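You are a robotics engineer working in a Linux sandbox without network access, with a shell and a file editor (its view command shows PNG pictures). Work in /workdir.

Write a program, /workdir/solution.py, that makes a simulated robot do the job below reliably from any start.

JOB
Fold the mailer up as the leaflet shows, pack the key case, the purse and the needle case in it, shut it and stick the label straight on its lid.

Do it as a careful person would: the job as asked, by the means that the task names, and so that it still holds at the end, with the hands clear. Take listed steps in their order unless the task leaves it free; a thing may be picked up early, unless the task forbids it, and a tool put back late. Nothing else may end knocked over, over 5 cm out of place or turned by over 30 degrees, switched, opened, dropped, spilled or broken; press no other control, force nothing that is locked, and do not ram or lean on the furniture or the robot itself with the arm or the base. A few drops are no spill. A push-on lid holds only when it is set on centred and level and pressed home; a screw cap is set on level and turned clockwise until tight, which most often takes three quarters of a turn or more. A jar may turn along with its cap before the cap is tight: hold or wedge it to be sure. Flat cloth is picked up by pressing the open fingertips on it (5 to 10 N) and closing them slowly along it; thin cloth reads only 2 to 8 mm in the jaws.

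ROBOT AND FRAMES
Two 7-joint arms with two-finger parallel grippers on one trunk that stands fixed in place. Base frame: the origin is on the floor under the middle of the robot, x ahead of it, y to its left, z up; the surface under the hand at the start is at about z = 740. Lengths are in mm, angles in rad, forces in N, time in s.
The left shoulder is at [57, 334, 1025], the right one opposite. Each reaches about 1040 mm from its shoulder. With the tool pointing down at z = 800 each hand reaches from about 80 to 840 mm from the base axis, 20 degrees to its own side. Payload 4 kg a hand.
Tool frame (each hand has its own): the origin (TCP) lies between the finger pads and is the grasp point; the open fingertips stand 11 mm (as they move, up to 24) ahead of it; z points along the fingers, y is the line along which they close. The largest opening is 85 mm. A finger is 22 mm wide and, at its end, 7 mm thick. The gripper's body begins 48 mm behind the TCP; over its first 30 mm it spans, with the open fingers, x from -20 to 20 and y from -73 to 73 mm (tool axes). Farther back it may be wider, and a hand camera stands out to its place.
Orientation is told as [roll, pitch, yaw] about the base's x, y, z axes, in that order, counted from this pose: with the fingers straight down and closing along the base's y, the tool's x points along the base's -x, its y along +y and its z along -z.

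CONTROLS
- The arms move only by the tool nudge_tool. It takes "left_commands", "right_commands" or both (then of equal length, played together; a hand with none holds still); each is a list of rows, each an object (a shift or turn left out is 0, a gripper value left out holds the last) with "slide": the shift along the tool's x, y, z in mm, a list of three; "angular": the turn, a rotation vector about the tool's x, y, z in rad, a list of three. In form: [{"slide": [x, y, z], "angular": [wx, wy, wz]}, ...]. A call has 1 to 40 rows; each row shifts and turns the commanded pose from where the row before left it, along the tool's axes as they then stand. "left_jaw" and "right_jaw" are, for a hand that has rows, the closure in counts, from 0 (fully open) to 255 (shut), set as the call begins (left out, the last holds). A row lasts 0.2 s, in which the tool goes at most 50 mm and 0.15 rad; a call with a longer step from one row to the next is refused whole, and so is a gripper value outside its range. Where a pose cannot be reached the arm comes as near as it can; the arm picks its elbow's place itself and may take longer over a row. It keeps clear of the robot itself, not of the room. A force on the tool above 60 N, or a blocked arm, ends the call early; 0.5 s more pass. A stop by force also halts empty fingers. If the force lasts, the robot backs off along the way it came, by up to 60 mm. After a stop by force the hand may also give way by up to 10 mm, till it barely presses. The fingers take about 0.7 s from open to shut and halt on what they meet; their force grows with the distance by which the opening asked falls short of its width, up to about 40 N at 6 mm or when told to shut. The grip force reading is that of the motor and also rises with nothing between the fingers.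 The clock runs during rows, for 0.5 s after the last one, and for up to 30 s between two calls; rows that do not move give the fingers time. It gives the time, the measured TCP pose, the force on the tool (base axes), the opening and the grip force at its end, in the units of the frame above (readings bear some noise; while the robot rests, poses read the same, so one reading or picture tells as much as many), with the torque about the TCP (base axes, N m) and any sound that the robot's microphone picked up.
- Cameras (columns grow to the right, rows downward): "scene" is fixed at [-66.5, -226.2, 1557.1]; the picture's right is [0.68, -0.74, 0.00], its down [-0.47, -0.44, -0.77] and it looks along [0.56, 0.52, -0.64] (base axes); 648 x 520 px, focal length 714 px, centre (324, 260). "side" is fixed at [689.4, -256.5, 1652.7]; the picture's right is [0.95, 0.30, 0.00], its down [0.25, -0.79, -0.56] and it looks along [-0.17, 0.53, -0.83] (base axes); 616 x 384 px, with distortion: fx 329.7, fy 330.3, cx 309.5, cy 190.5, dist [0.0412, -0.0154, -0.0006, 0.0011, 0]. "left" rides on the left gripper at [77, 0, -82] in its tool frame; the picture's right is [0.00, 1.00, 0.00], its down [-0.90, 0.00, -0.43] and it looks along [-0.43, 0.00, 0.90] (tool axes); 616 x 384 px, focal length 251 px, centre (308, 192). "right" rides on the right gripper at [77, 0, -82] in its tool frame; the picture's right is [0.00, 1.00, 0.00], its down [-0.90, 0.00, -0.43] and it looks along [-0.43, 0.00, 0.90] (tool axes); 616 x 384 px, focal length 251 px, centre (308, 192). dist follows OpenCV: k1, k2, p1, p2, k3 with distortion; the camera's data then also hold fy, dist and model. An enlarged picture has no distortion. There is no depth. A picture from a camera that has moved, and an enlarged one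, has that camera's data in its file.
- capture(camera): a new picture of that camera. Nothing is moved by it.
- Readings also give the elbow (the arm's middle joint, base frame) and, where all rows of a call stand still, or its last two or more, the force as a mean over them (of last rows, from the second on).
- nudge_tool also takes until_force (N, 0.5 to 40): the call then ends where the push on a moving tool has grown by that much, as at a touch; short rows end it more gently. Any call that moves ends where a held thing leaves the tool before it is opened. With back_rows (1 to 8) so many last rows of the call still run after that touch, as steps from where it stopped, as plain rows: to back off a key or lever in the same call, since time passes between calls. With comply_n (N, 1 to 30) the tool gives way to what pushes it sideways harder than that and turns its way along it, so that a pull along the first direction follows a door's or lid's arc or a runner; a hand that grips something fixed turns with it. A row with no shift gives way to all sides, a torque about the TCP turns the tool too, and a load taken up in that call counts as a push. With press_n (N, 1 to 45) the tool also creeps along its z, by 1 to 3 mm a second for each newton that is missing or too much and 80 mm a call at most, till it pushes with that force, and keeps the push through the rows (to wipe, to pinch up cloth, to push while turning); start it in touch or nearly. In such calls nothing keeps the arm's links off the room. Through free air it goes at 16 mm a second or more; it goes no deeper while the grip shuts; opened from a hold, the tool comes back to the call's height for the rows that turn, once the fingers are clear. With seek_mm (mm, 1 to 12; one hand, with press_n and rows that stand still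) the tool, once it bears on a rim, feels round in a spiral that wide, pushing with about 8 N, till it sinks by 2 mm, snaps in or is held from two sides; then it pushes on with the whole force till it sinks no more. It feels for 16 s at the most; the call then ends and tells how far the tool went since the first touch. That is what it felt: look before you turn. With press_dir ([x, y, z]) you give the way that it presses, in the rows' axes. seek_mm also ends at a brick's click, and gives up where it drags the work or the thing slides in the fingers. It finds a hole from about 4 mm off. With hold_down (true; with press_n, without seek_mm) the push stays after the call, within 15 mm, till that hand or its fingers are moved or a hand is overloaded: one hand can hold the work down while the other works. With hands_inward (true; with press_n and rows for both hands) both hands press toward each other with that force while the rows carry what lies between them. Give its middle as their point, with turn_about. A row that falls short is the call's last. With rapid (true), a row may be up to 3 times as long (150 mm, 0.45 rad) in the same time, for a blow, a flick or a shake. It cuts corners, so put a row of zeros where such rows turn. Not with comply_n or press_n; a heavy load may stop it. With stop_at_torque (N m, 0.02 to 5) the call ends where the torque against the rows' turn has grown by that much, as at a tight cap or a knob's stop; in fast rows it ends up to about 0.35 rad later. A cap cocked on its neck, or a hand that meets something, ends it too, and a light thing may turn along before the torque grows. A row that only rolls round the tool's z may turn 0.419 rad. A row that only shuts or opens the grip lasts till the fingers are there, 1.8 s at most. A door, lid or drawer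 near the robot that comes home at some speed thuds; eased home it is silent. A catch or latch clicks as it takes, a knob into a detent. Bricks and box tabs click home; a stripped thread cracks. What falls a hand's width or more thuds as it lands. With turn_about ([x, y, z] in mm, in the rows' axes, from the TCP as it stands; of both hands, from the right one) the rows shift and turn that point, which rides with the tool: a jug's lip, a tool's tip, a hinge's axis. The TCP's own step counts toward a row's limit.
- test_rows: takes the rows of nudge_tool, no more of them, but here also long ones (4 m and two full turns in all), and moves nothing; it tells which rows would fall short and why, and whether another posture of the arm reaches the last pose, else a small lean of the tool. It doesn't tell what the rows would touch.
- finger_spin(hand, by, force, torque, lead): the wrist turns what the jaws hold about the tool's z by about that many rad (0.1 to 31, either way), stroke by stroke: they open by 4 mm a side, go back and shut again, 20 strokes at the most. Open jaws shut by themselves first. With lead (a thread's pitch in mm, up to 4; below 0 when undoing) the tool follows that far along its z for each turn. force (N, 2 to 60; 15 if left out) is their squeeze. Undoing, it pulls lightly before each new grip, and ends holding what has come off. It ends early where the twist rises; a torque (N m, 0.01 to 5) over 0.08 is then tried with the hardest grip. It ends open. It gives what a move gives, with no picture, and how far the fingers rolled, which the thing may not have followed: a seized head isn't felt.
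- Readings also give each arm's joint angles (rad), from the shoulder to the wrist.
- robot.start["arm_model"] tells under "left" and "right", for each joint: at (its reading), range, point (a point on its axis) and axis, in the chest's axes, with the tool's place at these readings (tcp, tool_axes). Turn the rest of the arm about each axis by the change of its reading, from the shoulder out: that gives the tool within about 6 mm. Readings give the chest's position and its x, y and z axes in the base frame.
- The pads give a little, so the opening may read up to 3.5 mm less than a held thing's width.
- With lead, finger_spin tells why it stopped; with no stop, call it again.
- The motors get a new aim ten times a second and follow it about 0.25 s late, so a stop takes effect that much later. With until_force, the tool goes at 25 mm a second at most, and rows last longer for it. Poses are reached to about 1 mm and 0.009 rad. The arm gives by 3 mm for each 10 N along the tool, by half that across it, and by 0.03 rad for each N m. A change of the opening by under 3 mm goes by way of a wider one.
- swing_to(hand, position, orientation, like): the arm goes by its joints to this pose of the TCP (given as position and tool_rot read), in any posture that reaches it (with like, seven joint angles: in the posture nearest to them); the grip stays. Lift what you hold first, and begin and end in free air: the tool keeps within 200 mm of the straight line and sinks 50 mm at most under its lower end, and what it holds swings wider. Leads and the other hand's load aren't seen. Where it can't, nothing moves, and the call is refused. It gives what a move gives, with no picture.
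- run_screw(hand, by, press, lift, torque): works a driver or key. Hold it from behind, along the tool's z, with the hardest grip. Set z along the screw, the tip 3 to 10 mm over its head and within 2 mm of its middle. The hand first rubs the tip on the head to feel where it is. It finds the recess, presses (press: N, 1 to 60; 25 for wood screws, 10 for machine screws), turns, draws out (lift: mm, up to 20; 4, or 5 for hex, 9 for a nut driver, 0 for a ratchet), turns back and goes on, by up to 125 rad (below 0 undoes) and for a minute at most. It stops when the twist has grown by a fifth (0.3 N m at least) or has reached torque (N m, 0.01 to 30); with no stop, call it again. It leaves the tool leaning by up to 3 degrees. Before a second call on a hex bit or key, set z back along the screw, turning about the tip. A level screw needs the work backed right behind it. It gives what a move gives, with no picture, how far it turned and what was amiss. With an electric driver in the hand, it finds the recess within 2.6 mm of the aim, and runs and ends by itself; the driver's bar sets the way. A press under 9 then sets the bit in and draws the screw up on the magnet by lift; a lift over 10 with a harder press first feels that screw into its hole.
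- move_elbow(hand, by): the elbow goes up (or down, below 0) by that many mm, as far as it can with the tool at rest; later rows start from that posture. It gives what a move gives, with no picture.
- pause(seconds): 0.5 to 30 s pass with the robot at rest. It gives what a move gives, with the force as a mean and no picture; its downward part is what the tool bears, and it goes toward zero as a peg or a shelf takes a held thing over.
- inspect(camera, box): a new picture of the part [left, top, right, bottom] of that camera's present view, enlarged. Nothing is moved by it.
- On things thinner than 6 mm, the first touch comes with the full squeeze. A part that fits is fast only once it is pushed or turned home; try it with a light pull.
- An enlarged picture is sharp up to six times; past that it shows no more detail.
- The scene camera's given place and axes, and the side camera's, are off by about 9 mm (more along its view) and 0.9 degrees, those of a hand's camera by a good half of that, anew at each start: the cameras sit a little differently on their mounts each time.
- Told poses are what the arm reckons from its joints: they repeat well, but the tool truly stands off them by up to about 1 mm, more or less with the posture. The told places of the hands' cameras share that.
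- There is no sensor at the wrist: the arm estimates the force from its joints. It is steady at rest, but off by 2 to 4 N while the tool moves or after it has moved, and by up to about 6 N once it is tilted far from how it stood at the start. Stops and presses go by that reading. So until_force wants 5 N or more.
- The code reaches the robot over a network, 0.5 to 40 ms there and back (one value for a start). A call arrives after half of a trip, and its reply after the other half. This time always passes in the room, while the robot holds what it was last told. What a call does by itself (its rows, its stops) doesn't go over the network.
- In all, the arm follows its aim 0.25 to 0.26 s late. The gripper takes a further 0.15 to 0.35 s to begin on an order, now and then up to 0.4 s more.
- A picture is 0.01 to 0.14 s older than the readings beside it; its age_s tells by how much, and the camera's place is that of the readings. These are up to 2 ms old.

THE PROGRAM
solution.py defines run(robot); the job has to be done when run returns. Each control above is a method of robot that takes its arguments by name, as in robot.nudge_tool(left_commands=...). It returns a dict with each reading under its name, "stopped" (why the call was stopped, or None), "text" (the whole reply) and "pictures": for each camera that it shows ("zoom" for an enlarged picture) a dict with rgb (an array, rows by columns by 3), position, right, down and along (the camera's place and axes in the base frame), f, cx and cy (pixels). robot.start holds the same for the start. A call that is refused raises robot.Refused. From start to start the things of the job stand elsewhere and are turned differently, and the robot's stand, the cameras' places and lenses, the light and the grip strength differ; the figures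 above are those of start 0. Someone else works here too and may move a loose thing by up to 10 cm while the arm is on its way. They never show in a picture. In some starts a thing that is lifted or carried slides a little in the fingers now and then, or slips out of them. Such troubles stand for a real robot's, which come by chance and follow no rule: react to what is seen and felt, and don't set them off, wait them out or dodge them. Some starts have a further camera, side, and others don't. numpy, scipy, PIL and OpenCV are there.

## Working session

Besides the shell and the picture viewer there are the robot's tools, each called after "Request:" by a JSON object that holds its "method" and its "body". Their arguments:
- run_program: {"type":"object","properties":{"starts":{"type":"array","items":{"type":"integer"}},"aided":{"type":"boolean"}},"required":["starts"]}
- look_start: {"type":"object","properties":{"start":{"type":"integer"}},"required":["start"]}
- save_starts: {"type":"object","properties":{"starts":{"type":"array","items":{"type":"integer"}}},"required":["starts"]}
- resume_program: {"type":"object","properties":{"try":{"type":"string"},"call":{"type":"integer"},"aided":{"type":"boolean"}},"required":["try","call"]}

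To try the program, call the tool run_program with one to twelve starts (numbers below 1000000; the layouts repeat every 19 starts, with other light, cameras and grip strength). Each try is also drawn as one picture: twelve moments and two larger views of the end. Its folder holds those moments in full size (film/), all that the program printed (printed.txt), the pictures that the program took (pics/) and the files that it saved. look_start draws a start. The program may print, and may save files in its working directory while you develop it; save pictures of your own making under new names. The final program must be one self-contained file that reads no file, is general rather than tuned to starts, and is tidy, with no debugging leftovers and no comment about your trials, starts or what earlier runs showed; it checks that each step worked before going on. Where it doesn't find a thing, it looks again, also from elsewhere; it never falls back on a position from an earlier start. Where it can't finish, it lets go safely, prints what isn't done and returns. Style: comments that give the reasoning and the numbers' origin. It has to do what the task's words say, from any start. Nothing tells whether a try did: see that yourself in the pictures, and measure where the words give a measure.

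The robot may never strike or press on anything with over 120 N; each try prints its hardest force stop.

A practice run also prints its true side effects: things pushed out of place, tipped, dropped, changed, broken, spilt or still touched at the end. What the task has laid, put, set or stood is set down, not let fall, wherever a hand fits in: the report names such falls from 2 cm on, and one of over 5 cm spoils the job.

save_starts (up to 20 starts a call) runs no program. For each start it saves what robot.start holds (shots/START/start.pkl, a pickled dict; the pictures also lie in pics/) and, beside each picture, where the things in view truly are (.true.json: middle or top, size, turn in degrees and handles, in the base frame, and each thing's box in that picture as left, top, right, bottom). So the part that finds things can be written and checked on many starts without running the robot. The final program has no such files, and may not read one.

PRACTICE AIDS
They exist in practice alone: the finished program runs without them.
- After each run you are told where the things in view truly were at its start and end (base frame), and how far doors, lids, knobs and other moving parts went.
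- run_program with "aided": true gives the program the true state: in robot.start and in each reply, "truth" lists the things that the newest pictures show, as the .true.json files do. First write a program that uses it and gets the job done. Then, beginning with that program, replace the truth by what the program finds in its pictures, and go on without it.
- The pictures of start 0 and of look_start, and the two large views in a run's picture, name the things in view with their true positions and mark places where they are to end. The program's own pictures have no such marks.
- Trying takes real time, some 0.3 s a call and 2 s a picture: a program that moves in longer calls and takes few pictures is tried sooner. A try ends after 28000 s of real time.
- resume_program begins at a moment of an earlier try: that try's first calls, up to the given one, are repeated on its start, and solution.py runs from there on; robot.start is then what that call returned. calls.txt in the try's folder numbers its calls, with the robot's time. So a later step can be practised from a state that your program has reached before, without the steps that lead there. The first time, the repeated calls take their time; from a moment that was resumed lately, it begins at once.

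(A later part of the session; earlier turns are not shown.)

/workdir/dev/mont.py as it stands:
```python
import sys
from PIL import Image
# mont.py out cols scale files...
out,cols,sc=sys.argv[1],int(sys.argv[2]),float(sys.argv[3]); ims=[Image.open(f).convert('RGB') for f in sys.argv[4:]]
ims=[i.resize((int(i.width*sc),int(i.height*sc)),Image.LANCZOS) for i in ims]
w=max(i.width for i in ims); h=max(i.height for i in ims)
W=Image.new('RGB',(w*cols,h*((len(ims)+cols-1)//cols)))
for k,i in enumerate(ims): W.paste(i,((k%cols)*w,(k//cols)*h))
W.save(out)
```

Request:
{"method": "run_program", "body": {"starts": [0,2,4,7,8,9,10,13,15,17], "aided": true}}

```text
start 0: the program ran to its end; ended at 57 s after 42 calls; force stops 0; side effects: none; picture: runs/062_start0/film.png
truly, at the start (base frame, mm): mailer middle [414.0, 255.0, 741.0], turned -94.0 degrees; key case middle [347.0, 651.0, 748.0], turned -139.0 degrees; mailer inside top [418.0, 254.0, 743.0], turned -94.0 degrees; purse middle [629.0, 473.0, 749.0], turned 101.0 degrees; needle case middle [630.0, 591.0, 748.0], turned -43.0 degrees; label middle [679.0, -31.0, 815.0], turned -53.0 degrees; mailer right inner wall middle [401.0, 47.0, 741.0], turned to 0.0 degrees (shut 90.0, open 0.0); mailer right wall top middle [403.0, 84.0, 741.0], turned to 0.0 degrees (shut 90.0, open 0.0); mailer right outer wall middle [405.0, 122.0, 741.0], turned to 0.0 degrees (shut 90.0, open 0.0); mailer right front ear middle [312.0, 138.0, 741.0], turned to -0.0 degrees (shut 90.0, open 0.0); mailer right back ear middle [501.0, 126.0, 741.0], turned to 0.0 degrees (shut 90.0, open 0.0); mailer left inner wall middle [427.0, 462.0, 741.0], turned to 0.0 degrees (shut 90.0, open 0.0); mailer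 left wall top middle [424.0, 425.0, 741.0], turned to 0.0 degrees (shut 90.0, open 0.0); mailer front wall middle [318.0, 261.0, 741.0], turned to 0.0 degrees (shut 90.0, open 0.0); mailer right lid wing middle [597.0, 130.0, 741.0], turned to 0.0 degrees (shut 90.0, open 0.0); mailer back wall middle [510.0, 249.0, 741.0], turned to -0.0 degrees (shut 90.0, open 0.0)
truly, at the end (base frame, mm): mailer middle [414.0, 255.0, 741.0], turned -94.0 degrees; key case middle [347.0, 651.0, 748.0], turned -139.0 degrees; mailer inside top [418.0, 254.0, 743.0], turned -94.0 degrees; purse middle [629.0, 473.0, 749.0], turned 101.0 degrees; needle case middle [630.0, 591.0, 748.0], turned -43.0 degrees; label middle [679.0, -31.0, 815.0], turned -53.0 degrees; label feeder middle [708.0, -9.0, 777.0], turned -53.0 degrees; leather gusset middle [543.0, -203.0, 805.0], turned -90.0 degrees; mailer right lid wing middle [597.0, 130.0, 741.0], turned to 0.0 degrees (shut 90.0, open 0.0); plain wall middle [595.0, -255.0, 805.0], turned -90.0 degrees; mailer right back ear middle [501.0, 126.0, 741.0], turned to 0.0 degrees (shut 90.0, open 0.0); pocket wall middle [484.0, -255.0, 805.0], turned -90.0 degrees; mailer right inner wall middle [401.0, 47.0, 741.0], turned to 0.0 degrees (shut 90.0, open 0.0); mailer right wall top middle [403.0, 84.0, 741.0], turned to 0.0 degrees (shut 90.0, open 0.0); wall stand middle [540.0, -255.0, 754.0], turned -90.0 degrees; mailer right outer wall middle [405.0, 122.0, 741.0], turned to 0.0 degrees (shut 90.0, open 0.0)
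truly, parts that move: mailer right inner wall turns from 90 (shut) to 0 (open) degrees: 0 at the start, 0 to 0 on the way, 0 at the end; mailer right wall top turns from 90 (shut) to 0 (open) degrees: 0 at the start, 0 to 0 on the way, 0 at the end; mailer right outer wall turns from 90 (shut) to 0 (open) degrees: 0 at the start, 0 to 0 on the way, 0 at the end; mailer right front ear turns from 90 (shut) to 0 (open) degrees: -0 at the start, -0 to -0 on the way, -0 at the end; mailer right back ear turns from 90 (shut) to 0 (open) degrees: 0 at the start, 0 to 0 on the way, 0 at the end; mailer left inner wall turns from 90 (shut) to 0 (open) degrees: 0 at the start, 0 to 0 on the way, 0 at the end; mailer left wall top turns from 90 (shut) to 0 (open) degrees: 0 at the start, 0 to 0 on the way, 0 at the end; mailer front wall turns from 90 (shut) to 0 (open) degrees: 0 at the start, 0 to 0 on the way, 0 at the end

start 2: the program ran to its end; ended at 55 s after 42 calls; force stops 0; side effects: none; picture: runs/062_start2/film.png
truly, at the start (base frame, mm): mailer middle [451.0, 257.0, 741.0], turned -97.0 degrees; key case middle [398.0, 598.0, 748.0], turned -158.0 degrees; mailer inside top [454.0, 257.0, 743.0], turned -97.0 degrees; purse middle [427.0, 734.0, 749.0], turned -160.0 degrees; needle case middle [673.0, 538.0, 748.0], turned -25.0 degrees; label middle [777.0, 87.0, 815.0], turned -72.0 degrees; mailer right inner wall middle [426.0, 50.0, 741.0], turned to 0.0 degrees (shut 90.0, open 0.0); mailer left inner wall middle [475.0, 464.0, 741.0], turned to 0.0 degrees (shut 90.0, open 0.0); mailer right wall top middle [430.0, 87.0, 741.0], turned to 0.0 degrees (shut 90.0, open 0.0); mailer left wall top middle [471.0, 427.0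, 741.0], turned to 0.0 degrees (shut 90.0, open 0.0); mailer right outer wall middle [435.0, 125.0, 741.0], turned to 0.0 degrees (shut 90.0, open 0.0); mailer right front ear middle [342.0, 147.0, 741.0], turned to -0.0 degrees (shut 90.0, open 0.0); mailer left outer wall middle [466.0, 389.0, 741.0], turned to 0.0 degrees (shut 90.0, open 0.0); top frame middle [415.0, -205.0, 761.0], turned -90.0 degrees; pocket wall middle [534.0, -205.0, 805.0], turned -90.0 degrees; leather gusset middle [593.0, -153.0, 805.0], turned -90.0 degrees
truly, at the end (base frame, mm): mailer middle [451.0, 257.0, 741.0], turned -97.0 degrees; key case middle [398.0, 598.0, 748.0], turned -158.0 degrees; mailer inside top [454.0, 257.0, 743.0], turned -97.0 degrees; purse middle [427.0, 734.0, 749.0], turned -160.0 degrees; needle case middle [673.0, 538.0, 748.0], turned -25.0 degrees; label middle [777.0, 87.0, 815.0], turned -72.0 degrees; mailer right lid wing middle [627.0, 122.0, 741.0], turned to 0.0 degrees (shut 90.0, open 0.0); label feeder middle [812.0, 99.0, 777.0], turned -72.0 degrees; mailer tuck flap middle [730.0, 224.0, 741.0], turned to -0.0 degrees (shut 90.0, open 0.0); mailer right back ear middle [530.0, 124.0, 741.0], turned to 0.0 degrees (shut 90.0, open 0.0); mailer lid middle [640.0, 234.0, 741.0], turned to -0.0 degrees (shut 90.0, open 0.0); leather gusset middle [593.0, -153.0, 805.0], turned -90.0 degrees; mailer back wall middle [546.0, 246.0, 741.0], turned to -0.0 degrees (shut 90.0, open 0.0); mailer right outer wall middle [435.0, 125.0, 741.0], turned to 0.0 degrees (shut 90.0, open 0.0); mailer right wall top middle [430.0, 87.0, 741.0], turned to 0.0 degrees (shut 90.0, open 0.0); plain wall middle [645.0, -205.0, 805.0], turned -90.0 degrees
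truly, parts that move: mailer right inner wall turns from 90 (shut) to 0 (open) degrees: 0 at the start, 0 to 0 on the way, 0 at the end; mailer left inner wall turns from 90 (shut) to 0 (open) degrees: 0 at the start, 0 to 0 on the way, 0 at the end; mailer right wall top turns from 90 (shut) to 0 (open) degrees: 0 at the start, 0 to 0 on the way, 0 at the end; mailer left wall top turns from 90 (shut) to 0 (open) degrees: 0 at the start, 0 to 0 on the way, 0 at the end; mailer right outer wall turns from 90 (shut) to 0 (open) degrees: 0 at the start, 0 to 0 on the way, 0 at the end; mailer right front ear turns from 90 (shut) to 0 (open) degrees: -0 at the start, -0 to -0 on the way, -0 at the end; mailer left outer wall turns from 90 (shut) to 0 (open) degrees: 0 at the start, 0 to 0 on the way, 0 at the end; mailer right back ear turns from 90 (shut) to 0 (open) degrees: 0 at the start, 0 to 0 on the way, 0 at the end

start 4: the program ran to its end; ended at 61 s after 42 calls; force stops 0; side effects: none; picture: runs/062_start4/film.png
truly, at the start (base frame, mm): mailer middle [593.0, 240.0, 741.0], turned -105.0 degrees; key case middle [422.0, 522.0, 748.0], turned 95.0 degrees; mailer inside top [597.0, 239.0, 743.0], turned -105.0 degrees; purse middle [479.0, 633.0, 749.0], turned 39.0 degrees; needle case middle [509.0, 483.0, 748.0], turned -123.0 degrees; label middle [727.0, -20.0, 815.0], turned -127.0 degrees; mailer right front ear middle [471.0, 145.0, 741.0], turned to -0.0 degrees (shut 90.0, open 0.0); mailer right inner wall middle [540.0, 39.0, 741.0], turned to 0.0 degrees (shut 90.0, open 0.0); mailer right wall top middle [550.0, 75.0, 741.0], turned to 0.0 degrees (shut 90.0, open 0.0); lid middle [30.0, 650.0, 1093.0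], turned 0.0 degrees; button tin middle [30.0, 650.0, 1017.0], turned 0.0 degrees; mailer right outer wall middle [560.0, 111.0, 741.0], turned to 0.0 degrees (shut 90.0, open 0.0); mailer front wall middle [501.0, 264.0, 741.0], turned to 0.0 degrees (shut 90.0, open 0.0); mailer left front ear middle [533.0, 382.0, 741.0], turned to -0.0 degrees (shut 90.0, open 0.0); top frame middle [465.0, -255.0, 761.0], turned -90.0 degrees; mailer right back ear middle [654.0, 97.0, 741.0], turned to 0.0 degrees (shut 90.0, open 0.0)
truly, at the end (base frame, mm): mailer middle [593.0, 240.0, 741.0], turned -105.0 degrees; key case middle [422.0, 522.0, 748.0], turned 95.0 degrees; mailer inside top [597.0, 239.0, 743.0], turned -105.0 degrees; purse middle [479.0, 633.0, 749.0], turned 39.0 degrees; needle case middle [509.0, 483.0, 748.0], turned -123.0 degrees; label middle [727.0, -20.0, 815.0], turned -127.0 degrees; label feeder middle [756.0, -43.0, 777.0], turned -127.0 degrees; mailer right inner wall middle [540.0, 39.0, 741.0], turned to 0.0 degrees (shut 90.0, open 0.0); leather gusset middle [643.0, -203.0, 805.0], turned -90.0 degrees; mailer right back ear middle [654.0, 97.0, 741.0], turned to 0.0 degrees (shut 90.0, open 0.0); mailer right wall top middle [550.0, 75.0, 741.0], turned to 0.0 degrees (shut 90.0, open 0.0); mailer right outer wall middle [560.0, 111.0, 741.0], turned to 0.0 degrees (shut 90.0, open 0.0); mailer right lid wing middle [749.0, 82.0, 741.0], turned to 0.0 degrees (shut 90.0, open 0.0); pocket wall middle [584.0, -255.0, 805.0], turned -90.0 degrees; plain wall middle [695.0, -255.0, 805.0], turned -90.0 degrees; mailer right front ear middle [471.0, 145.0, 741.0], turned to -0.0 degrees (shut 90.0, open 0.0)
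truly, parts that move: mailer right front ear turns from 90 (shut) to 0 (open) degrees: -0 at the start, -0 to -0 on the way, -0 at the end; mailer right inner wall turns from 90 (shut) to 0 (open) degrees: 0 at the start, 0 to 0 on the way, 0 at the end; mailer right wall top turns from 90 (shut) to 0 (open) degrees: 0 at the start, 0 to 0 on the way, 0 at the end; mailer right outer wall turns from 90 (shut) to 0 (open) degrees: 0 at the start, 0 to 0 on the way, 0 at the end; mailer front wall turns from 90 (shut) to 0 (open) degrees: 0 at the start, 0 to 0 on the way, 0 at the end; mailer left front ear turns from 90 (shut) to 0 (open) degrees: -0 at the start, -0 to -0 on the way, -0 at the end; mailer right back ear turns from 90 (shut) to 0 (open) degrees: 0 at the start, 0 to 0 on the way, 0 at the end; mailer left inner wall turns from 90 (shut) to 0 (open) degrees: 0 at the start, 0 to 0 on the way, 0 at the end

start 7: the program ran to its end; ended at 54 s after 42 calls; force stops 0; side effects: none; picture: runs/062_start7/film.png
truly, at the start (base frame, mm): mailer middle [446.0, 264.0, 741.0], turned 30.0 degrees; key case middle [495.0, 624.0, 748.0], turned -154.0 degrees; mailer inside top [444.0, 267.0, 743.0], turned 30.0 degrees; purse middle [650.0, 711.0, 749.0], turned 152.0 degrees; needle case middle [645.0, 597.0, 748.0], turned -52.0 degrees; label middle [583.0, -4.0, 815.0], turned -73.0 degrees; mailer left front ear middle [388.0, 120.0, 741.0], turned to -0.0 degrees (shut 90.0, open 0.0); mailer left wall top middle [298.0, 178.0, 741.0], turned to -0.0 degrees (shut 90.0, open 0.0); mailer left inner wall middle [266.0, 160.0, 741.0], turned to -0.0 degrees (shut 90.0, open 0.0); mailer left outer wall middle [331.0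, 197.0, 741.0], turned to -0.0 degrees (shut 90.0, open 0.0); mailer front wall middle [494.0, 181.0, 741.0], turned to 0.0 degrees (shut 90.0, open 0.0); mailer right lid wing middle [449.0, 485.0, 741.0], turned to 0.0 degrees (shut 90.0, open 0.0); label feeder middle [618.0, 6.0, 777.0], turned -73.0 degrees; top frame middle [415.0, -205.0, 761.0], turned -90.0 degrees; leather gusset middle [593.0, -153.0, 805.0], turned -90.0 degrees; mailer tuck flap middle [306.0, 507.0, 741.0], turned to -0.0 degrees (shut 90.0, open 0.0)
truly, at the end (base frame, mm): mailer middle [446.0, 264.0, 741.0], turned 30.0 degrees; key case middle [495.0, 624.0, 748.0], turned -154.0 degrees; mailer inside top [444.0, 267.0, 743.0], turned 30.0 degrees; purse middle [650.0, 711.0, 749.0], turned 152.0 degrees; needle case middle [645.0, 597.0, 748.0], turned -52.0 degrees; label middle [583.0, -4.0, 815.0], turned -73.0 degrees; label feeder middle [618.0, 6.0, 777.0], turned -73.0 degrees; leather gusset middle [593.0, -153.0, 805.0], turned -90.0 degrees; pocket wall middle [534.0, -205.0, 805.0], turned -90.0 degrees; mailer left front ear middle [388.0, 120.0, 741.0], turned to -0.0 degrees (shut 90.0, open 0.0); mailer front wall middle [494.0, 181.0, 741.0], turned to 0.0 degrees (shut 90.0, open 0.0); top frame middle [415.0, -205.0, 761.0], turned -90.0 degrees; frame rest middle [415.0, -205.0, 748.0], turned -90.0 degrees; plain wall middle [645.0, -205.0, 805.0], turned -90.0 degrees; wall stand middle [590.0, -205.0, 754.0], turned -90.0 degrees; leather gusset middle [593.0, -257.0, 805.0], turned -90.0 degrees
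truly, parts that move: mailer left front ear turns from 90 (shut) to 0 (open) degrees: -0 at the start, -0 to -0 on the way, -0 at the end; mailer left wall top turns from 90 (shut) to 0 (open) degrees: -0 at the start, -0 to -0 on the way, -0 at the end; mailer left inner wall turns from 90 (shut) to 0 (open) degrees: -0 at the start, -0 to -0 on the way, -0 at the end; mailer left outer wall turns from 90 (shut) to 0 (open) degrees: -0 at the start, -0 to -0 on the way, -0 at the end; mailer front wall turns from 90 (shut) to 0 (open) degrees: 0 at the start, 0 to 0 on the way, 0 at the end; mailer right lid wing turns from 90 (shut) to 0 (open) degrees: 0 at the start, 0 to 0 on the way, 0 at the end; mailer tuck flap turns from 90 (shut) to 0 (open) degrees: -0 at the start, -0 to -0 on the way, -0 at the end; mailer lid turns from 90 (shut) to 0 (open) degrees: -0 at the start, -0 to -0 on the way, -0 at the end
   STOP out of reach ['(row 7: joint 4 at its end (1 is at the shoulder); short by 9.0 mm and 0.0 rad)'] ('right', [0.908, 1.138, 0.819, 0.042, -0.806, 1.972, -2.267])

start 8: the program ran to its end; ended at 60 s after 42 calls; force stops 0; side effects: none; picture: runs/062_start8/film.png
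truly, at the start (base frame, mm): mailer middle [372.0, 331.0, 741.0], turned -105.0 degrees; key case middle [326.0, 596.0, 748.0], turned -96.0 degrees; mailer inside top [375.0, 330.0, 743.0], turned -105.0 degrees; purse middle [603.0, 492.0, 749.0], turned -64.0 degrees; needle case middle [460.0, 751.0, 748.0], turned -81.0 degrees; label middle [668.0, 40.0, 815.0], turned -59.0 degrees; mailer left inner wall middle [424.0, 532.0, 741.0], turned to 0.0 degrees (shut 90.0, open 0.0); mailer left wall top middle [415.0, 496.0, 741.0], turned to 0.0 degrees (shut 90.0, open 0.0); mailer right inner wall middle [319.0, 129.0, 741.0], turned to 0.0 degrees (shut 90.0, open 0.0); mailer left back ear middle [494.0, 425.0, 741.0], turned to 0.0 degrees (shut 90.0, open 0.0); mailer left outer wall middle [405.0, 459.0, 741.0], turned to 0.0 degrees (shut 90.0, open 0.0); mailer right wall top middle [328.0, 165.0, 741.0], turned to 0.0 degrees (shut 90.0, open 0.0); mailer right back ear middle [432.0, 188.0, 741.0], turned to 0.0 degrees (shut 90.0, open 0.0); mailer right outer wall middle [338.0, 202.0, 741.0], turned to 0.0 degrees (shut 90.0, open 0.0); mailer left lid wing middle [585.0, 391.0, 741.0], turned to 0.0 degrees (shut 90.0, open 0.0); leather gusset middle [543.0, -153.0, 805.0], turned -90.0 degrees
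truly, at the end (base frame, mm): mailer middle [372.0, 331.0, 741.0], turned -105.0 degrees; key case middle [326.0, 596.0, 748.0], turned -96.0 degrees; mailer inside top [375.0, 330.0, 743.0], turned -105.0 degrees; purse middle [603.0, 492.0, 749.0], turned -64.0 degrees; needle case middle [460.0, 751.0, 748.0], turned -81.0 degrees; label middle [668.0, 40.0, 815.0], turned -59.0 degrees; label feeder middle [700.0, 59.0, 777.0], turned -59.0 degrees; leather gusset middle [543.0, -153.0, 805.0], turned -90.0 degrees; mailer right lid wing middle [528.0, 173.0, 741.0], turned to 0.0 degrees (shut 90.0, open 0.0); plain wall middle [595.0, -205.0, 805.0], turned -90.0 degrees; mailer right back ear middle [432.0, 188.0, 741.0], turned to 0.0 degrees (shut 90.0, open 0.0); pocket wall middle [484.0, -205.0, 805.0], turned -90.0 degrees; mailer tuck flap middle [644.0, 259.0, 741.0], turned to -0.0 degrees (shut 90.0, open 0.0); wall stand middle [540.0, -205.0, 754.0], turned -90.0 degrees; mailer lid middle [556.0, 282.0, 741.0], turned to -0.0 degrees (shut 90.0, open 0.0); leather gusset middle [543.0, -257.0, 805.0], turned -90.0 degrees
truly, parts that move: mailer left inner wall turns from 90 (shut) to 0 (open) degrees: 0 at the start, 0 to 0 on the way, 0 at the end; mailer left wall top turns from 90 (shut) to 0 (open) degrees: 0 at the start, 0 to 0 on the way, 0 at the end; mailer right inner wall turns from 90 (shut) to 0 (open) degrees: 0 at the start, 0 to 0 on the way, 0 at the end; mailer left back ear turns from 90 (shut) to 0 (open) degrees: 0 at the start, 0 to 0 on the way, 0 at the end; mailer left outer wall turns from 90 (shut) to 0 (open) degrees: 0 at the start, 0 to 0 on the way, 0 at the end; mailer right wall top turns from 90 (shut) to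 0 (open) degrees: 0 at the start, 0 to 0 on the way, 0 at the end; mailer right back ear turns from 90 (shut) to 0 (open) degrees: 0 at the start, 0 to 0 on the way, 0 at the end; mailer right outer wall turns from 90 (shut) to 0 (open) degrees: 0 at the start, 0 to 0 on the way, 0 at the end

start 9: the program ran to its end; ended at 54 s after 42 calls; force stops 0; side effects: none; picture: runs/062_start9/film.png
truly, at the start (base frame, mm): mailer middle [527.0, 213.0, 741.0], turned -120.0 degrees; key case middle [479.0, 590.0, 748.0], turned 115.0 degrees; mailer inside top [530.0, 211.0, 743.0], turned -120.0 degrees; purse middle [714.0, 549.0, 749.0], turned -86.0 degrees; needle case middle [615.0, 547.0, 748.0], turned -40.0 degrees; label middle [695.0, -71.0, 815.0], turned -91.0 degrees; mailer right inner wall middle [422.0, 33.0, 741.0], turned to 0.0 degrees (shut 90.0, open 0.0); mailer right wall top middle [441.0, 65.0, 741.0], turned to 0.0 degrees (shut 90.0, open 0.0); mailer right outer wall middle [460.0, 98.0, 741.0], turned to 0.0 degrees (shut 90.0, open 0.0); mailer right front ear middle [383.0, 155.0, 741.0], turned to -0.0 degrees (shut 90.0, open 0.0); mailer right back ear middle [547.0, 59.0, 741.0], turned to 0.0 degrees (shut 90.0, open 0.0); mailer front wall middle [444.0, 261.0, 741.0], turned to 0.0 degrees (shut 90.0, open 0.0); mailer left front ear middle [507.0, 366.0, 741.0], turned to -0.0 degrees (shut 90.0, open 0.0); mailer right lid wing middle [635.0, 19.0, 741.0], turned to 0.0 degrees (shut 90.0, open 0.0); mailer back wall middle [610.0, 164.0, 741.0], turned to -0.0 degrees (shut 90.0, open 0.0); top frame middle [465.0, -255.0, 761.0], turned -90.0 degrees
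truly, at the end (base frame, mm): mailer middle [527.0, 213.0, 741.0], turned -120.0 degrees; key case middle [479.0, 590.0, 748.0], turned 115.0 degrees; mailer inside top [530.0, 211.0, 743.0], turned -120.0 degrees; purse middle [714.0, 549.0, 749.0], turned -86.0 degrees; needle case middle [615.0, 547.0, 748.0], turned -40.0 degrees; label middle [695.0, -71.0, 815.0], turned -91.0 degrees; leather gusset middle [643.0, -203.0, 805.0], turned -90.0 degrees; label feeder middle [732.0, -72.0, 777.0], turned -91.0 degrees; mailer right lid wing middle [635.0, 19.0, 741.0], turned to 0.0 degrees (shut 90.0, open 0.0); pocket wall middle [584.0, -255.0, 805.0], turned -90.0 degrees; mailer right back ear middle [547.0, 59.0, 741.0], turned to 0.0 degrees (shut 90.0, open 0.0); plain wall middle [695.0, -255.0, 805.0], turned -90.0 degrees; wall stand middle [640.0, -255.0, 754.0], turned -90.0 degrees; leather gusset middle [643.0, -307.0, 805.0], turned -90.0 degrees; mailer right inner wall middle [422.0, 33.0, 741.0], turned to 0.0 degrees (shut 90.0, open 0.0); mailer right wall top middle [441.0, 65.0, 741.0], turned to 0.0 degrees (shut 90.0, open 0.0)
truly, parts that move: mailer right inner wall turns from 90 (shut) to 0 (open) degrees: 0 at the start, 0 to 0 on the way, 0 at the end; mailer right wall top turns from 90 (shut) to 0 (open) degrees: 0 at the start, 0 to 0 on the way, 0 at the end; mailer right outer wall turns from 90 (shut) to 0 (open) degrees: 0 at the start, 0 to 0 on the way, 0 at the end; mailer right front ear turns from 90 (shut) to 0 (open) degrees: -0 at the start, -0 to -0 on the way, -0 at the end; mailer right back ear turns from 90 (shut) to 0 (open) degrees: 0 at the start, 0 to 0 on the way, 0 at the end; mailer front wall turns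 from 90 (shut) to 0 (open) degrees: 0 at the start, 0 to 0 on the way, 0 at the end; mailer left front ear turns from 90 (shut) to 0 (open) degrees: -0 at the start, -0 to -0 on the way, -0 at the end; mailer right lid wing turns from 90 (shut) to 0 (open) degrees: 0 at the start, 0 to 0 on the way, 0 at the end
   STOP out of reach ['(row 6: joint 4 at its end (1 is at the shoulder); short by 33.0 mm and 0.052 rad)'] ('left', [-0.543, 1.265, 0.051, 0.042, -0.482, 1.983, 1.847])
   STOP out of reach ['(row 2: joint 4 at its end (1 is at the shoulder); short by 12.0 mm and 0.017 rad)'] ('left', [-0.522, 1.346, 0.19, 0.031, -0.607, 1.92, 1.895])
   STOP out of reach ['(row 1: joint 4 at its end (1 is at the shoulder); short by 25.0 mm and 0.017 rad)'] ('left', [-0.522, 1.337, 0.188, 0.04, -0.607, 1.92, 1.894])

start 10: the program ran to its end; ended at 58 s after 42 calls; force stops 0; side effects: none; picture: runs/062_start10/film.png
truly, at the start (base frame, mm): mailer middle [451.0, 184.0, 741.0], turned -98.0 degrees; key case middle [347.0, 659.0, 748.0], turned 16.0 degrees; mailer inside top [455.0, 184.0, 743.0], turned -98.0 degrees; purse middle [343.0, 552.0, 749.0], turned 100.0 degrees; needle case middle [603.0, 603.0, 748.0], turned 92.0 degrees; label middle [672.0, -25.0, 815.0], turned -119.0 degrees; mailer right inner wall middle [424.0, -22.0, 741.0], turned to 0.0 degrees (shut 90.0, open 0.0); mailer right wall top middle [429.0, 15.0, 741.0], turned to 0.0 degrees (shut 90.0, open 0.0); mailer right outer wall middle [434.0, 52.0, 741.0], turned to 0.0 degrees (shut 90.0, open 0.0); mailer right front ear middle [341.0, 76.0, 741.0], turned to -0.0 degrees (shut 90.0, open 0.0); mailer right back ear middle [529.0, 50.0, 741.0],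 turned to 0.0 degrees (shut 90.0, open 0.0); leather gusset middle [543.0, -203.0, 805.0], turned -90.0 degrees; mailer front wall middle [357.0, 197.0, 741.0], turned to 0.0 degrees (shut 90.0, open 0.0); pocket wall middle [484.0, -255.0, 805.0], turned -90.0 degrees; top frame middle [365.0, -255.0, 761.0], turned -90.0 degrees; mailer back wall middle [547.0, 171.0, 741.0], turned to -0.0 degrees (shut 90.0, open 0.0)
truly, at the end (base frame, mm): mailer middle [451.0, 184.0, 741.0], turned -98.0 degrees; key case middle [347.0, 659.0, 748.0], turned 16.0 degrees; mailer inside top [455.0, 184.0, 743.0], turned -98.0 degrees; purse middle [343.0, 552.0, 749.0], turned 100.0 degrees; needle case middle [603.0, 603.0, 748.0], turned 92.0 degrees; label middle [672.0, -25.0, 815.0], turned -119.0 degrees; label feeder middle [704.0, -43.0, 777.0], turned -119.0 degrees; mailer right back ear middle [529.0, 50.0, 741.0], turned to 0.0 degrees (shut 90.0, open 0.0); mailer right lid wing middle [626.0, 47.0, 741.0], turned to 0.0 degrees (shut 90.0, open 0.0); leather gusset middle [543.0, -203.0, 805.0], turned -90.0 degrees; mailer right inner wall middle [424.0, -22.0, 741.0], turned to 0.0 degrees (shut 90.0, open 0.0); mailer right wall top middle [429.0, 15.0, 741.0], turned to 0.0 degrees (shut 90.0, open 0.0); mailer right outer wall middle [434.0, 52.0, 741.0], turned to 0.0 degrees (shut 90.0, open 0.0); plain wall middle [595.0, -255.0, 805.0], turned -90.0 degrees; mailer lid middle [640.0, 159.0, 741.0], turned to -0.0 degrees (shut 90.0, open 0.0); pocket wall middle [484.0, -255.0, 805.0], turned -90.0 degrees
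truly, parts that move: mailer right inner wall turns from 90 (shut) to 0 (open) degrees: 0 at the start, 0 to 0 on the way, 0 at the end; mailer right wall top turns from 90 (shut) to 0 (open) degrees: 0 at the start, 0 to 0 on the way, 0 at the end; mailer right outer wall turns from 90 (shut) to 0 (open) degrees: 0 at the start, 0 to 0 on the way, 0 at the end; mailer right front ear turns from 90 (shut) to 0 (open) degrees: -0 at the start, -0 to -0 on the way, -0 at the end; mailer right back ear turns from 90 (shut) to 0 (open) degrees: 0 at the start, 0 to 0 on the way, 0 at the end; mailer front wall turns from 90 (shut) to 0 (open) degrees: 0 at the start, 0 to 0 on the way, 0 at the end; mailer back wall turns from 90 (shut) to 0 (open) degrees: -0 at the start, -0 to -0 on the way, -0 at the end; mailer right lid wing turns from 90 (shut) to 0 (open) degrees: 0 at the start, 0 to 0 on the way, 0 at the end

start 13: the program ran to its end; ended at 56 s after 42 calls; force stops 0; side effects: none; picture: runs/062_start13/film.png
truly, at the start (base frame, mm): mailer middle [564.0, 178.0, 741.0], turned -68.0 degrees; key case middle [430.0, 544.0, 748.0], turned 174.0 degrees; mailer inside top [568.0, 180.0, 743.0], turned -68.0 degrees; purse middle [567.0, 504.0, 749.0], turned 142.0 degrees; needle case middle [713.0, 596.0, 748.0], turned 39.0 degrees; label middle [788.0, -24.0, 815.0], turned -117.0 degrees; mailer left inner wall middle [487.0, 372.0, 741.0], turned to 0.0 degrees (shut 90.0, open 0.0); mailer left wall top middle [501.0, 337.0, 741.0], turned to 0.0 degrees (shut 90.0, open 0.0); mailer front wall middle [475.0, 143.0, 742.0], turned to 0.0 degrees (shut 90.0, open 0.0); mailer right front ear middle [521.0, 29.0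, 742.0], turned to 0.0 degrees (shut 90.0, open 0.0); mailer left outer wall middle [515.0, 302.0, 741.0], turned to -0.0 degrees (shut 90.0, open 0.0); mailer left front ear middle [431.0, 257.0, 742.0], turned to -0.0 degrees (shut 90.0, open 0.0); mailer left back ear middle [607.0, 327.0, 742.0], turned to 0.0 degrees (shut 90.0, open 0.0); mailer right outer wall middle [613.0, 55.0, 742.0], turned to 0.0 degrees (shut 90.0, open 0.0); mailer right wall top middle [627.0, 20.0, 742.0], turned to 0.0 degrees (shut 90.0, open 0.0); mailer right inner wall middle [641.0, -15.0, 742.0], turned to 0.0 degrees (shut 90.0, open 0.0)
truly, at the end (base frame, mm): mailer middle [564.0, 178.0, 741.0], turned -68.0 degrees; key case middle [430.0, 544.0, 748.0], turned 174.0 degrees; mailer inside top [568.0, 180.0, 743.0], turned -68.0 degrees; purse middle [567.0, 504.0, 749.0], turned 142.0 degrees; needle case middle [713.0, 596.0, 748.0], turned 39.0 degrees; label middle [788.0, -24.0, 815.0], turned -117.0 degrees; mailer right inner wall middle [641.0, -15.0, 742.0], turned to 0.0 degrees (shut 90.0, open 0.0); label feeder middle [821.0, -41.0, 777.0], turned -117.0 degrees; mailer right wall top middle [627.0, 20.0, 742.0], turned to 0.0 degrees (shut 90.0, open 0.0); leather gusset middle [643.0, -203.0, 805.0], turned -90.0 degrees; mailer right outer wall middle [613.0, 55.0, 742.0], turned to 0.0 degrees (shut 90.0, open 0.0); mailer right back ear middle [697.0, 100.0, 741.0], turned to 0.0 degrees (shut 90.0, open 0.0); mailer right front ear middle [521.0, 29.0, 742.0], turned to 0.0 degrees (shut 90.0, open 0.0); plain wall middle [695.0, -255.0, 805.0], turned -90.0 degrees; mailer right lid wing middle [783.0, 144.0, 741.0], turned to 0.0 degrees (shut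 90.0, open 0.0); pocket wall middle [584.0, -255.0, 805.0], turned -90.0 degrees
truly, parts that move: mailer left inner wall turns from 90 (shut) to 0 (open) degrees: 0 at the start, 0 to 0 on the way, 0 at the end; mailer left wall top turns from 90 (shut) to 0 (open) degrees: 0 at the start, 0 to 0 on the way, 0 at the end; mailer front wall turns from 90 (shut) to 0 (open) degrees: 0 at the start, 0 to 0 on the way, 0 at the end; mailer right front ear turns from 90 (shut) to 0 (open) degrees: 0 at the start, 0 to 0 on the way, 0 at the end; mailer left outer wall turns from 90 (shut) to 0 (open) degrees: -0 at the start, -0 to -0 on the way, -0 at the end; mailer left front ear turns from 90 (shut) to 0 (open) degrees: -0 at the start, -0 to -0 on the way, -0 at the end; mailer left back ear turns from 90 (shut) to 0 (open) degrees: 0 at the start, 0 to 0 on the way, 0 at the end; mailer right outer wall turns from 90 (shut) to 0 (open) degrees: 0 at the start, 0 to 0 on the way, 0 at the end

start 15: the program ran to its end; ended at 57 s after 42 calls; force stops 0; side effects: none; picture: runs/062_start15/film.png
truly, at the start (base frame, mm): mailer middle [600.0, 301.0, 741.0], turned -117.0 degrees; key case middle [540.0, 553.0, 748.0], turned -113.0 degrees; mailer inside top [603.0, 300.0, 743.0], turned -117.0 degrees; purse middle [680.0, 652.0, 749.0], turned 77.0 degrees; needle case middle [791.0, 423.0, 748.0], turned -6.0 degrees; label middle [757.0, -6.0, 815.0], turned -103.0 degrees; mailer left front ear middle [570.0, 453.0, 741.0], turned to -0.0 degrees (shut 90.0, open 0.0); mailer left wall top middle [677.0, 454.0, 741.0], turned to 0.0 degrees (shut 90.0, open 0.0); mailer left inner wall middle [694.0, 487.0, 741.0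], turned to 0.0 degrees (shut 90.0, open 0.0); mailer front wall middle [514.0, 344.0, 741.0], turned to 0.0 degrees (shut 90.0, open 0.0); mailer left outer wall middle [660.0, 420.0, 741.0], turned to 0.0 degrees (shut 90.0, open 0.0); mailer right inner wall middle [506.0, 116.0, 741.0], turned to 0.0 degrees (shut 90.0, open 0.0); mailer right wall top middle [523.0, 149.0, 741.0], turned to 0.0 degrees (shut 90.0, open 0.0); mailer right front ear middle [460.0, 235.0, 741.0], turned to -0.0 degrees (shut 90.0, open 0.0); mailer right outer wall middle [540.0, 183.0, 741.0], turned to 0.0 degrees (shut 90.0, open 0.0); mailer left back ear middle [740.0, 368.0, 741.0], turned to 0.0 degrees (shut 90.0, open 0.0)
truly, at the end (base frame, mm): mailer middle [600.0, 301.0, 741.0], turned -117.0 degrees; key case middle [540.0, 553.0, 748.0], turned -113.0 degrees; mailer inside top [603.0, 300.0, 743.0], turned -117.0 degrees; purse middle [680.0, 652.0, 749.0], turned 77.0 degrees; needle case middle [791.0, 423.0, 748.0], turned -6.0 degrees; label middle [757.0, -6.0, 815.0], turned -103.0 degrees; label feeder middle [793.0, -15.0, 777.0], turned -103.0 degrees; leather gusset middle [693.0, -203.0, 805.0], turned -90.0 degrees; mailer right lid wing middle [720.0, 115.0, 741.0], turned to 0.0 degrees (shut 90.0, open 0.0); mailer right back ear middle [629.0, 149.0, 741.0], turned to 0.0 degrees (shut 90.0, open 0.0); mailer right inner wall middle [506.0, 116.0, 741.0], turned to 0.0 degrees (shut 90.0, open 0.0); pocket wall middle [634.0, -255.0, 805.0], turned -90.0 degrees; mailer right wall top middle [523.0, 149.0, 741.0], turned to 0.0 degrees (shut 90.0, open 0.0); plain wall middle [745.0, -255.0, 805.0], turned -90.0 degrees; mailer right outer wall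 middle [540.0, 183.0, 741.0], turned to 0.0 degrees (shut 90.0, open 0.0); wall stand middle [690.0, -255.0, 754.0], turned -90.0 degrees
truly, parts that move: mailer left front ear turns from 90 (shut) to 0 (open) degrees: -0 at the start, -0 to -0 on the way, -0 at the end; mailer left wall top turns from 90 (shut) to 0 (open) degrees: 0 at the start, 0 to 0 on the way, 0 at the end; mailer left inner wall turns from 90 (shut) to 0 (open) degrees: 0 at the start, 0 to 0 on the way, 0 at the end; mailer front wall turns from 90 (shut) to 0 (open) degrees: 0 at the start, 0 to 0 on the way, 0 at the end; mailer left outer wall turns from 90 (shut) to 0 (open) degrees: 0 at the start, 0 to 0 on the way, 0 at the end; mailer right inner wall turns from 90 (shut) to 0 (open) degrees: 0 at the start, 0 to 0 on the way, 0 at the end; mailer right wall top turns from 90 (shut) to 0 (open) degrees: 0 at the start, 0 to 0 on the way, 0 at the end; mailer right front ear turns from 90 (shut) to 0 (open) degrees: -0 at the start, -0 to -0 on the way, -0 at the end
   STOP out of reach ['(row 7: joint 4 at its end (1 is at the shoulder); short by 42.0 mm and 0.0 rad)'] ('right', [0.862, 1.122, 0.801, 0.042, -0.787, 1.988, -2.225])

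start 17: the program ran to its end; ended at 56 s after 42 calls; force stops 0; side effects: none; picture: runs/062_start17/film.png
truly, at the start (base frame, mm): mailer middle [446.0, 377.0, 741.0], turned -64.0 degrees; key case middle [597.0, 661.0, 748.0], turned 165.0 degrees; mailer inside top [450.0, 378.0, 743.0], turned -64.0 degrees; purse middle [318.0, 679.0, 749.0], turned -95.0 degrees; needle case middle [421.0, 746.0, 748.0], turned 82.0 degrees; label middle [606.0, 61.0, 815.0], turned -65.0 degrees; mailer left back ear middle [477.0, 528.0, 741.0], turned to 0.0 degrees (shut 90.0, open 0.0); mailer left lid wing middle [568.0, 562.0, 741.0], turned to 0.0 degrees (shut 90.0, open 0.0); mailer left wall top middle [371.0, 530.0, 741.0], turned to 0.0 degrees (shut 90.0, open 0.0); mailer left outer wall middle [388.0, 496.0, 741.0], turned to 0.0 degrees (shut 90.0, open 0.0); mailer left inner wall middle [354.0, 563.0, 741.0], turned to 0.0 degrees (shut 90.0, open 0.0); mailer back wall middle [533.0, 419.0, 741.0], turned to -0.0 degrees (shut 90.0, open 0.0); mailer lid middle [617.0, 461.0, 741.0], turned to -0.0 degrees (shut 90.0, open 0.0); leather gusset middle [543.0, -103.0, 805.0], turned -90.0 degrees; pocket wall middle [484.0, -155.0, 805.0], turned -90.0 degrees; mailer left front ear middle [307.0, 445.0, 741.0], turned to -0.0 degrees (shut 90.0, open 0.0)
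truly, at the end (base frame, mm): mailer middle [446.0, 377.0, 741.0], turned -64.0 degrees; key case middle [597.0, 661.0, 748.0], turned 165.0 degrees; mailer inside top [450.0, 378.0, 743.0], turned -64.0 degrees; purse middle [318.0, 679.0, 749.0], turned -95.0 degrees; needle case middle [421.0, 746.0, 748.0], turned 82.0 degrees; label middle [606.0, 61.0, 815.0], turned -65.0 degrees; label feeder middle [639.0, 77.0, 777.0], turned -65.0 degrees; leather gusset middle [543.0, -103.0, 805.0], turned -90.0 degrees; mailer right inner wall middle [538.0, 190.0, 741.0], turned to 0.0 degrees (shut 90.0, open 0.0); pocket wall middle [484.0, -155.0, 805.0], turned -90.0 degrees; mailer right wall top middle [522.0, 223.0, 741.0], turned to 0.0 degrees (shut 90.0, open 0.0); plain wall middle [595.0, -155.0, 805.0], turned -90.0 degrees; mailer right front ear middle [415.0, 225.0, 741.0], turned to -0.0 degrees (shut 90.0, open 0.0); mailer right outer wall middle [505.0, 257.0, 741.0], turned to 0.0 degrees (shut 90.0, open 0.0); wall stand middle [540.0, -155.0, 754.0], turned -90.0 degrees; leather gusset middle [543.0, -207.0, 805.0], turned -90.0 degrees
truly, parts that move: mailer left back ear turns from 90 (shut) to 0 (open) degrees: 0 at the start, 0 to 0 on the way, 0 at the end; mailer left lid wing turns from 90 (shut) to 0 (open) degrees: 0 at the start, 0 to 0 on the way, 0 at the end; mailer left wall top turns from 90 (shut) to 0 (open) degrees: 0 at the start, 0 to 0 on the way, 0 at the end; mailer left outer wall turns from 90 (shut) to 0 (open) degrees: 0 at the start, 0 to 0 on the way, 0 at the end; mailer left inner wall turns from 90 (shut) to 0 (open) degrees: 0 at the start, 0 to 0 on the way, 0 at the end; mailer back wall turns from 90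 (shut) to 0 (open) degrees: -0 at the start, -0 to -0 on the way, -0 at the end; mailer lid turns from 90 (shut) to 0 (open) degrees: -0 at the start, -0 to -0 on the way, -0 at the end; mailer left front ear turns from 90 (shut) to 0 (open) degrees: -0 at the start, -0 to -0 on the way, -0 at the end
   STOP out of reach ['(row 7: joint 4 at its end (1 is at the shoulder); short by 17.0 mm and 0.0 rad)'] ('right', [0.909, 1.136, 0.894, 0.038, -0.878, 1.979, -2.272])
```

```bash
cd /workdir
python dev/mont.py tmp/m.png 3 1 runs/062_start17/{A_left,B_left,C_left,A_right,B_right,C_right,D_left,D_right,E_left,F_left,E_right,F_right,I0_left,L_right,M_right}.png
```

```text
(no output)
```

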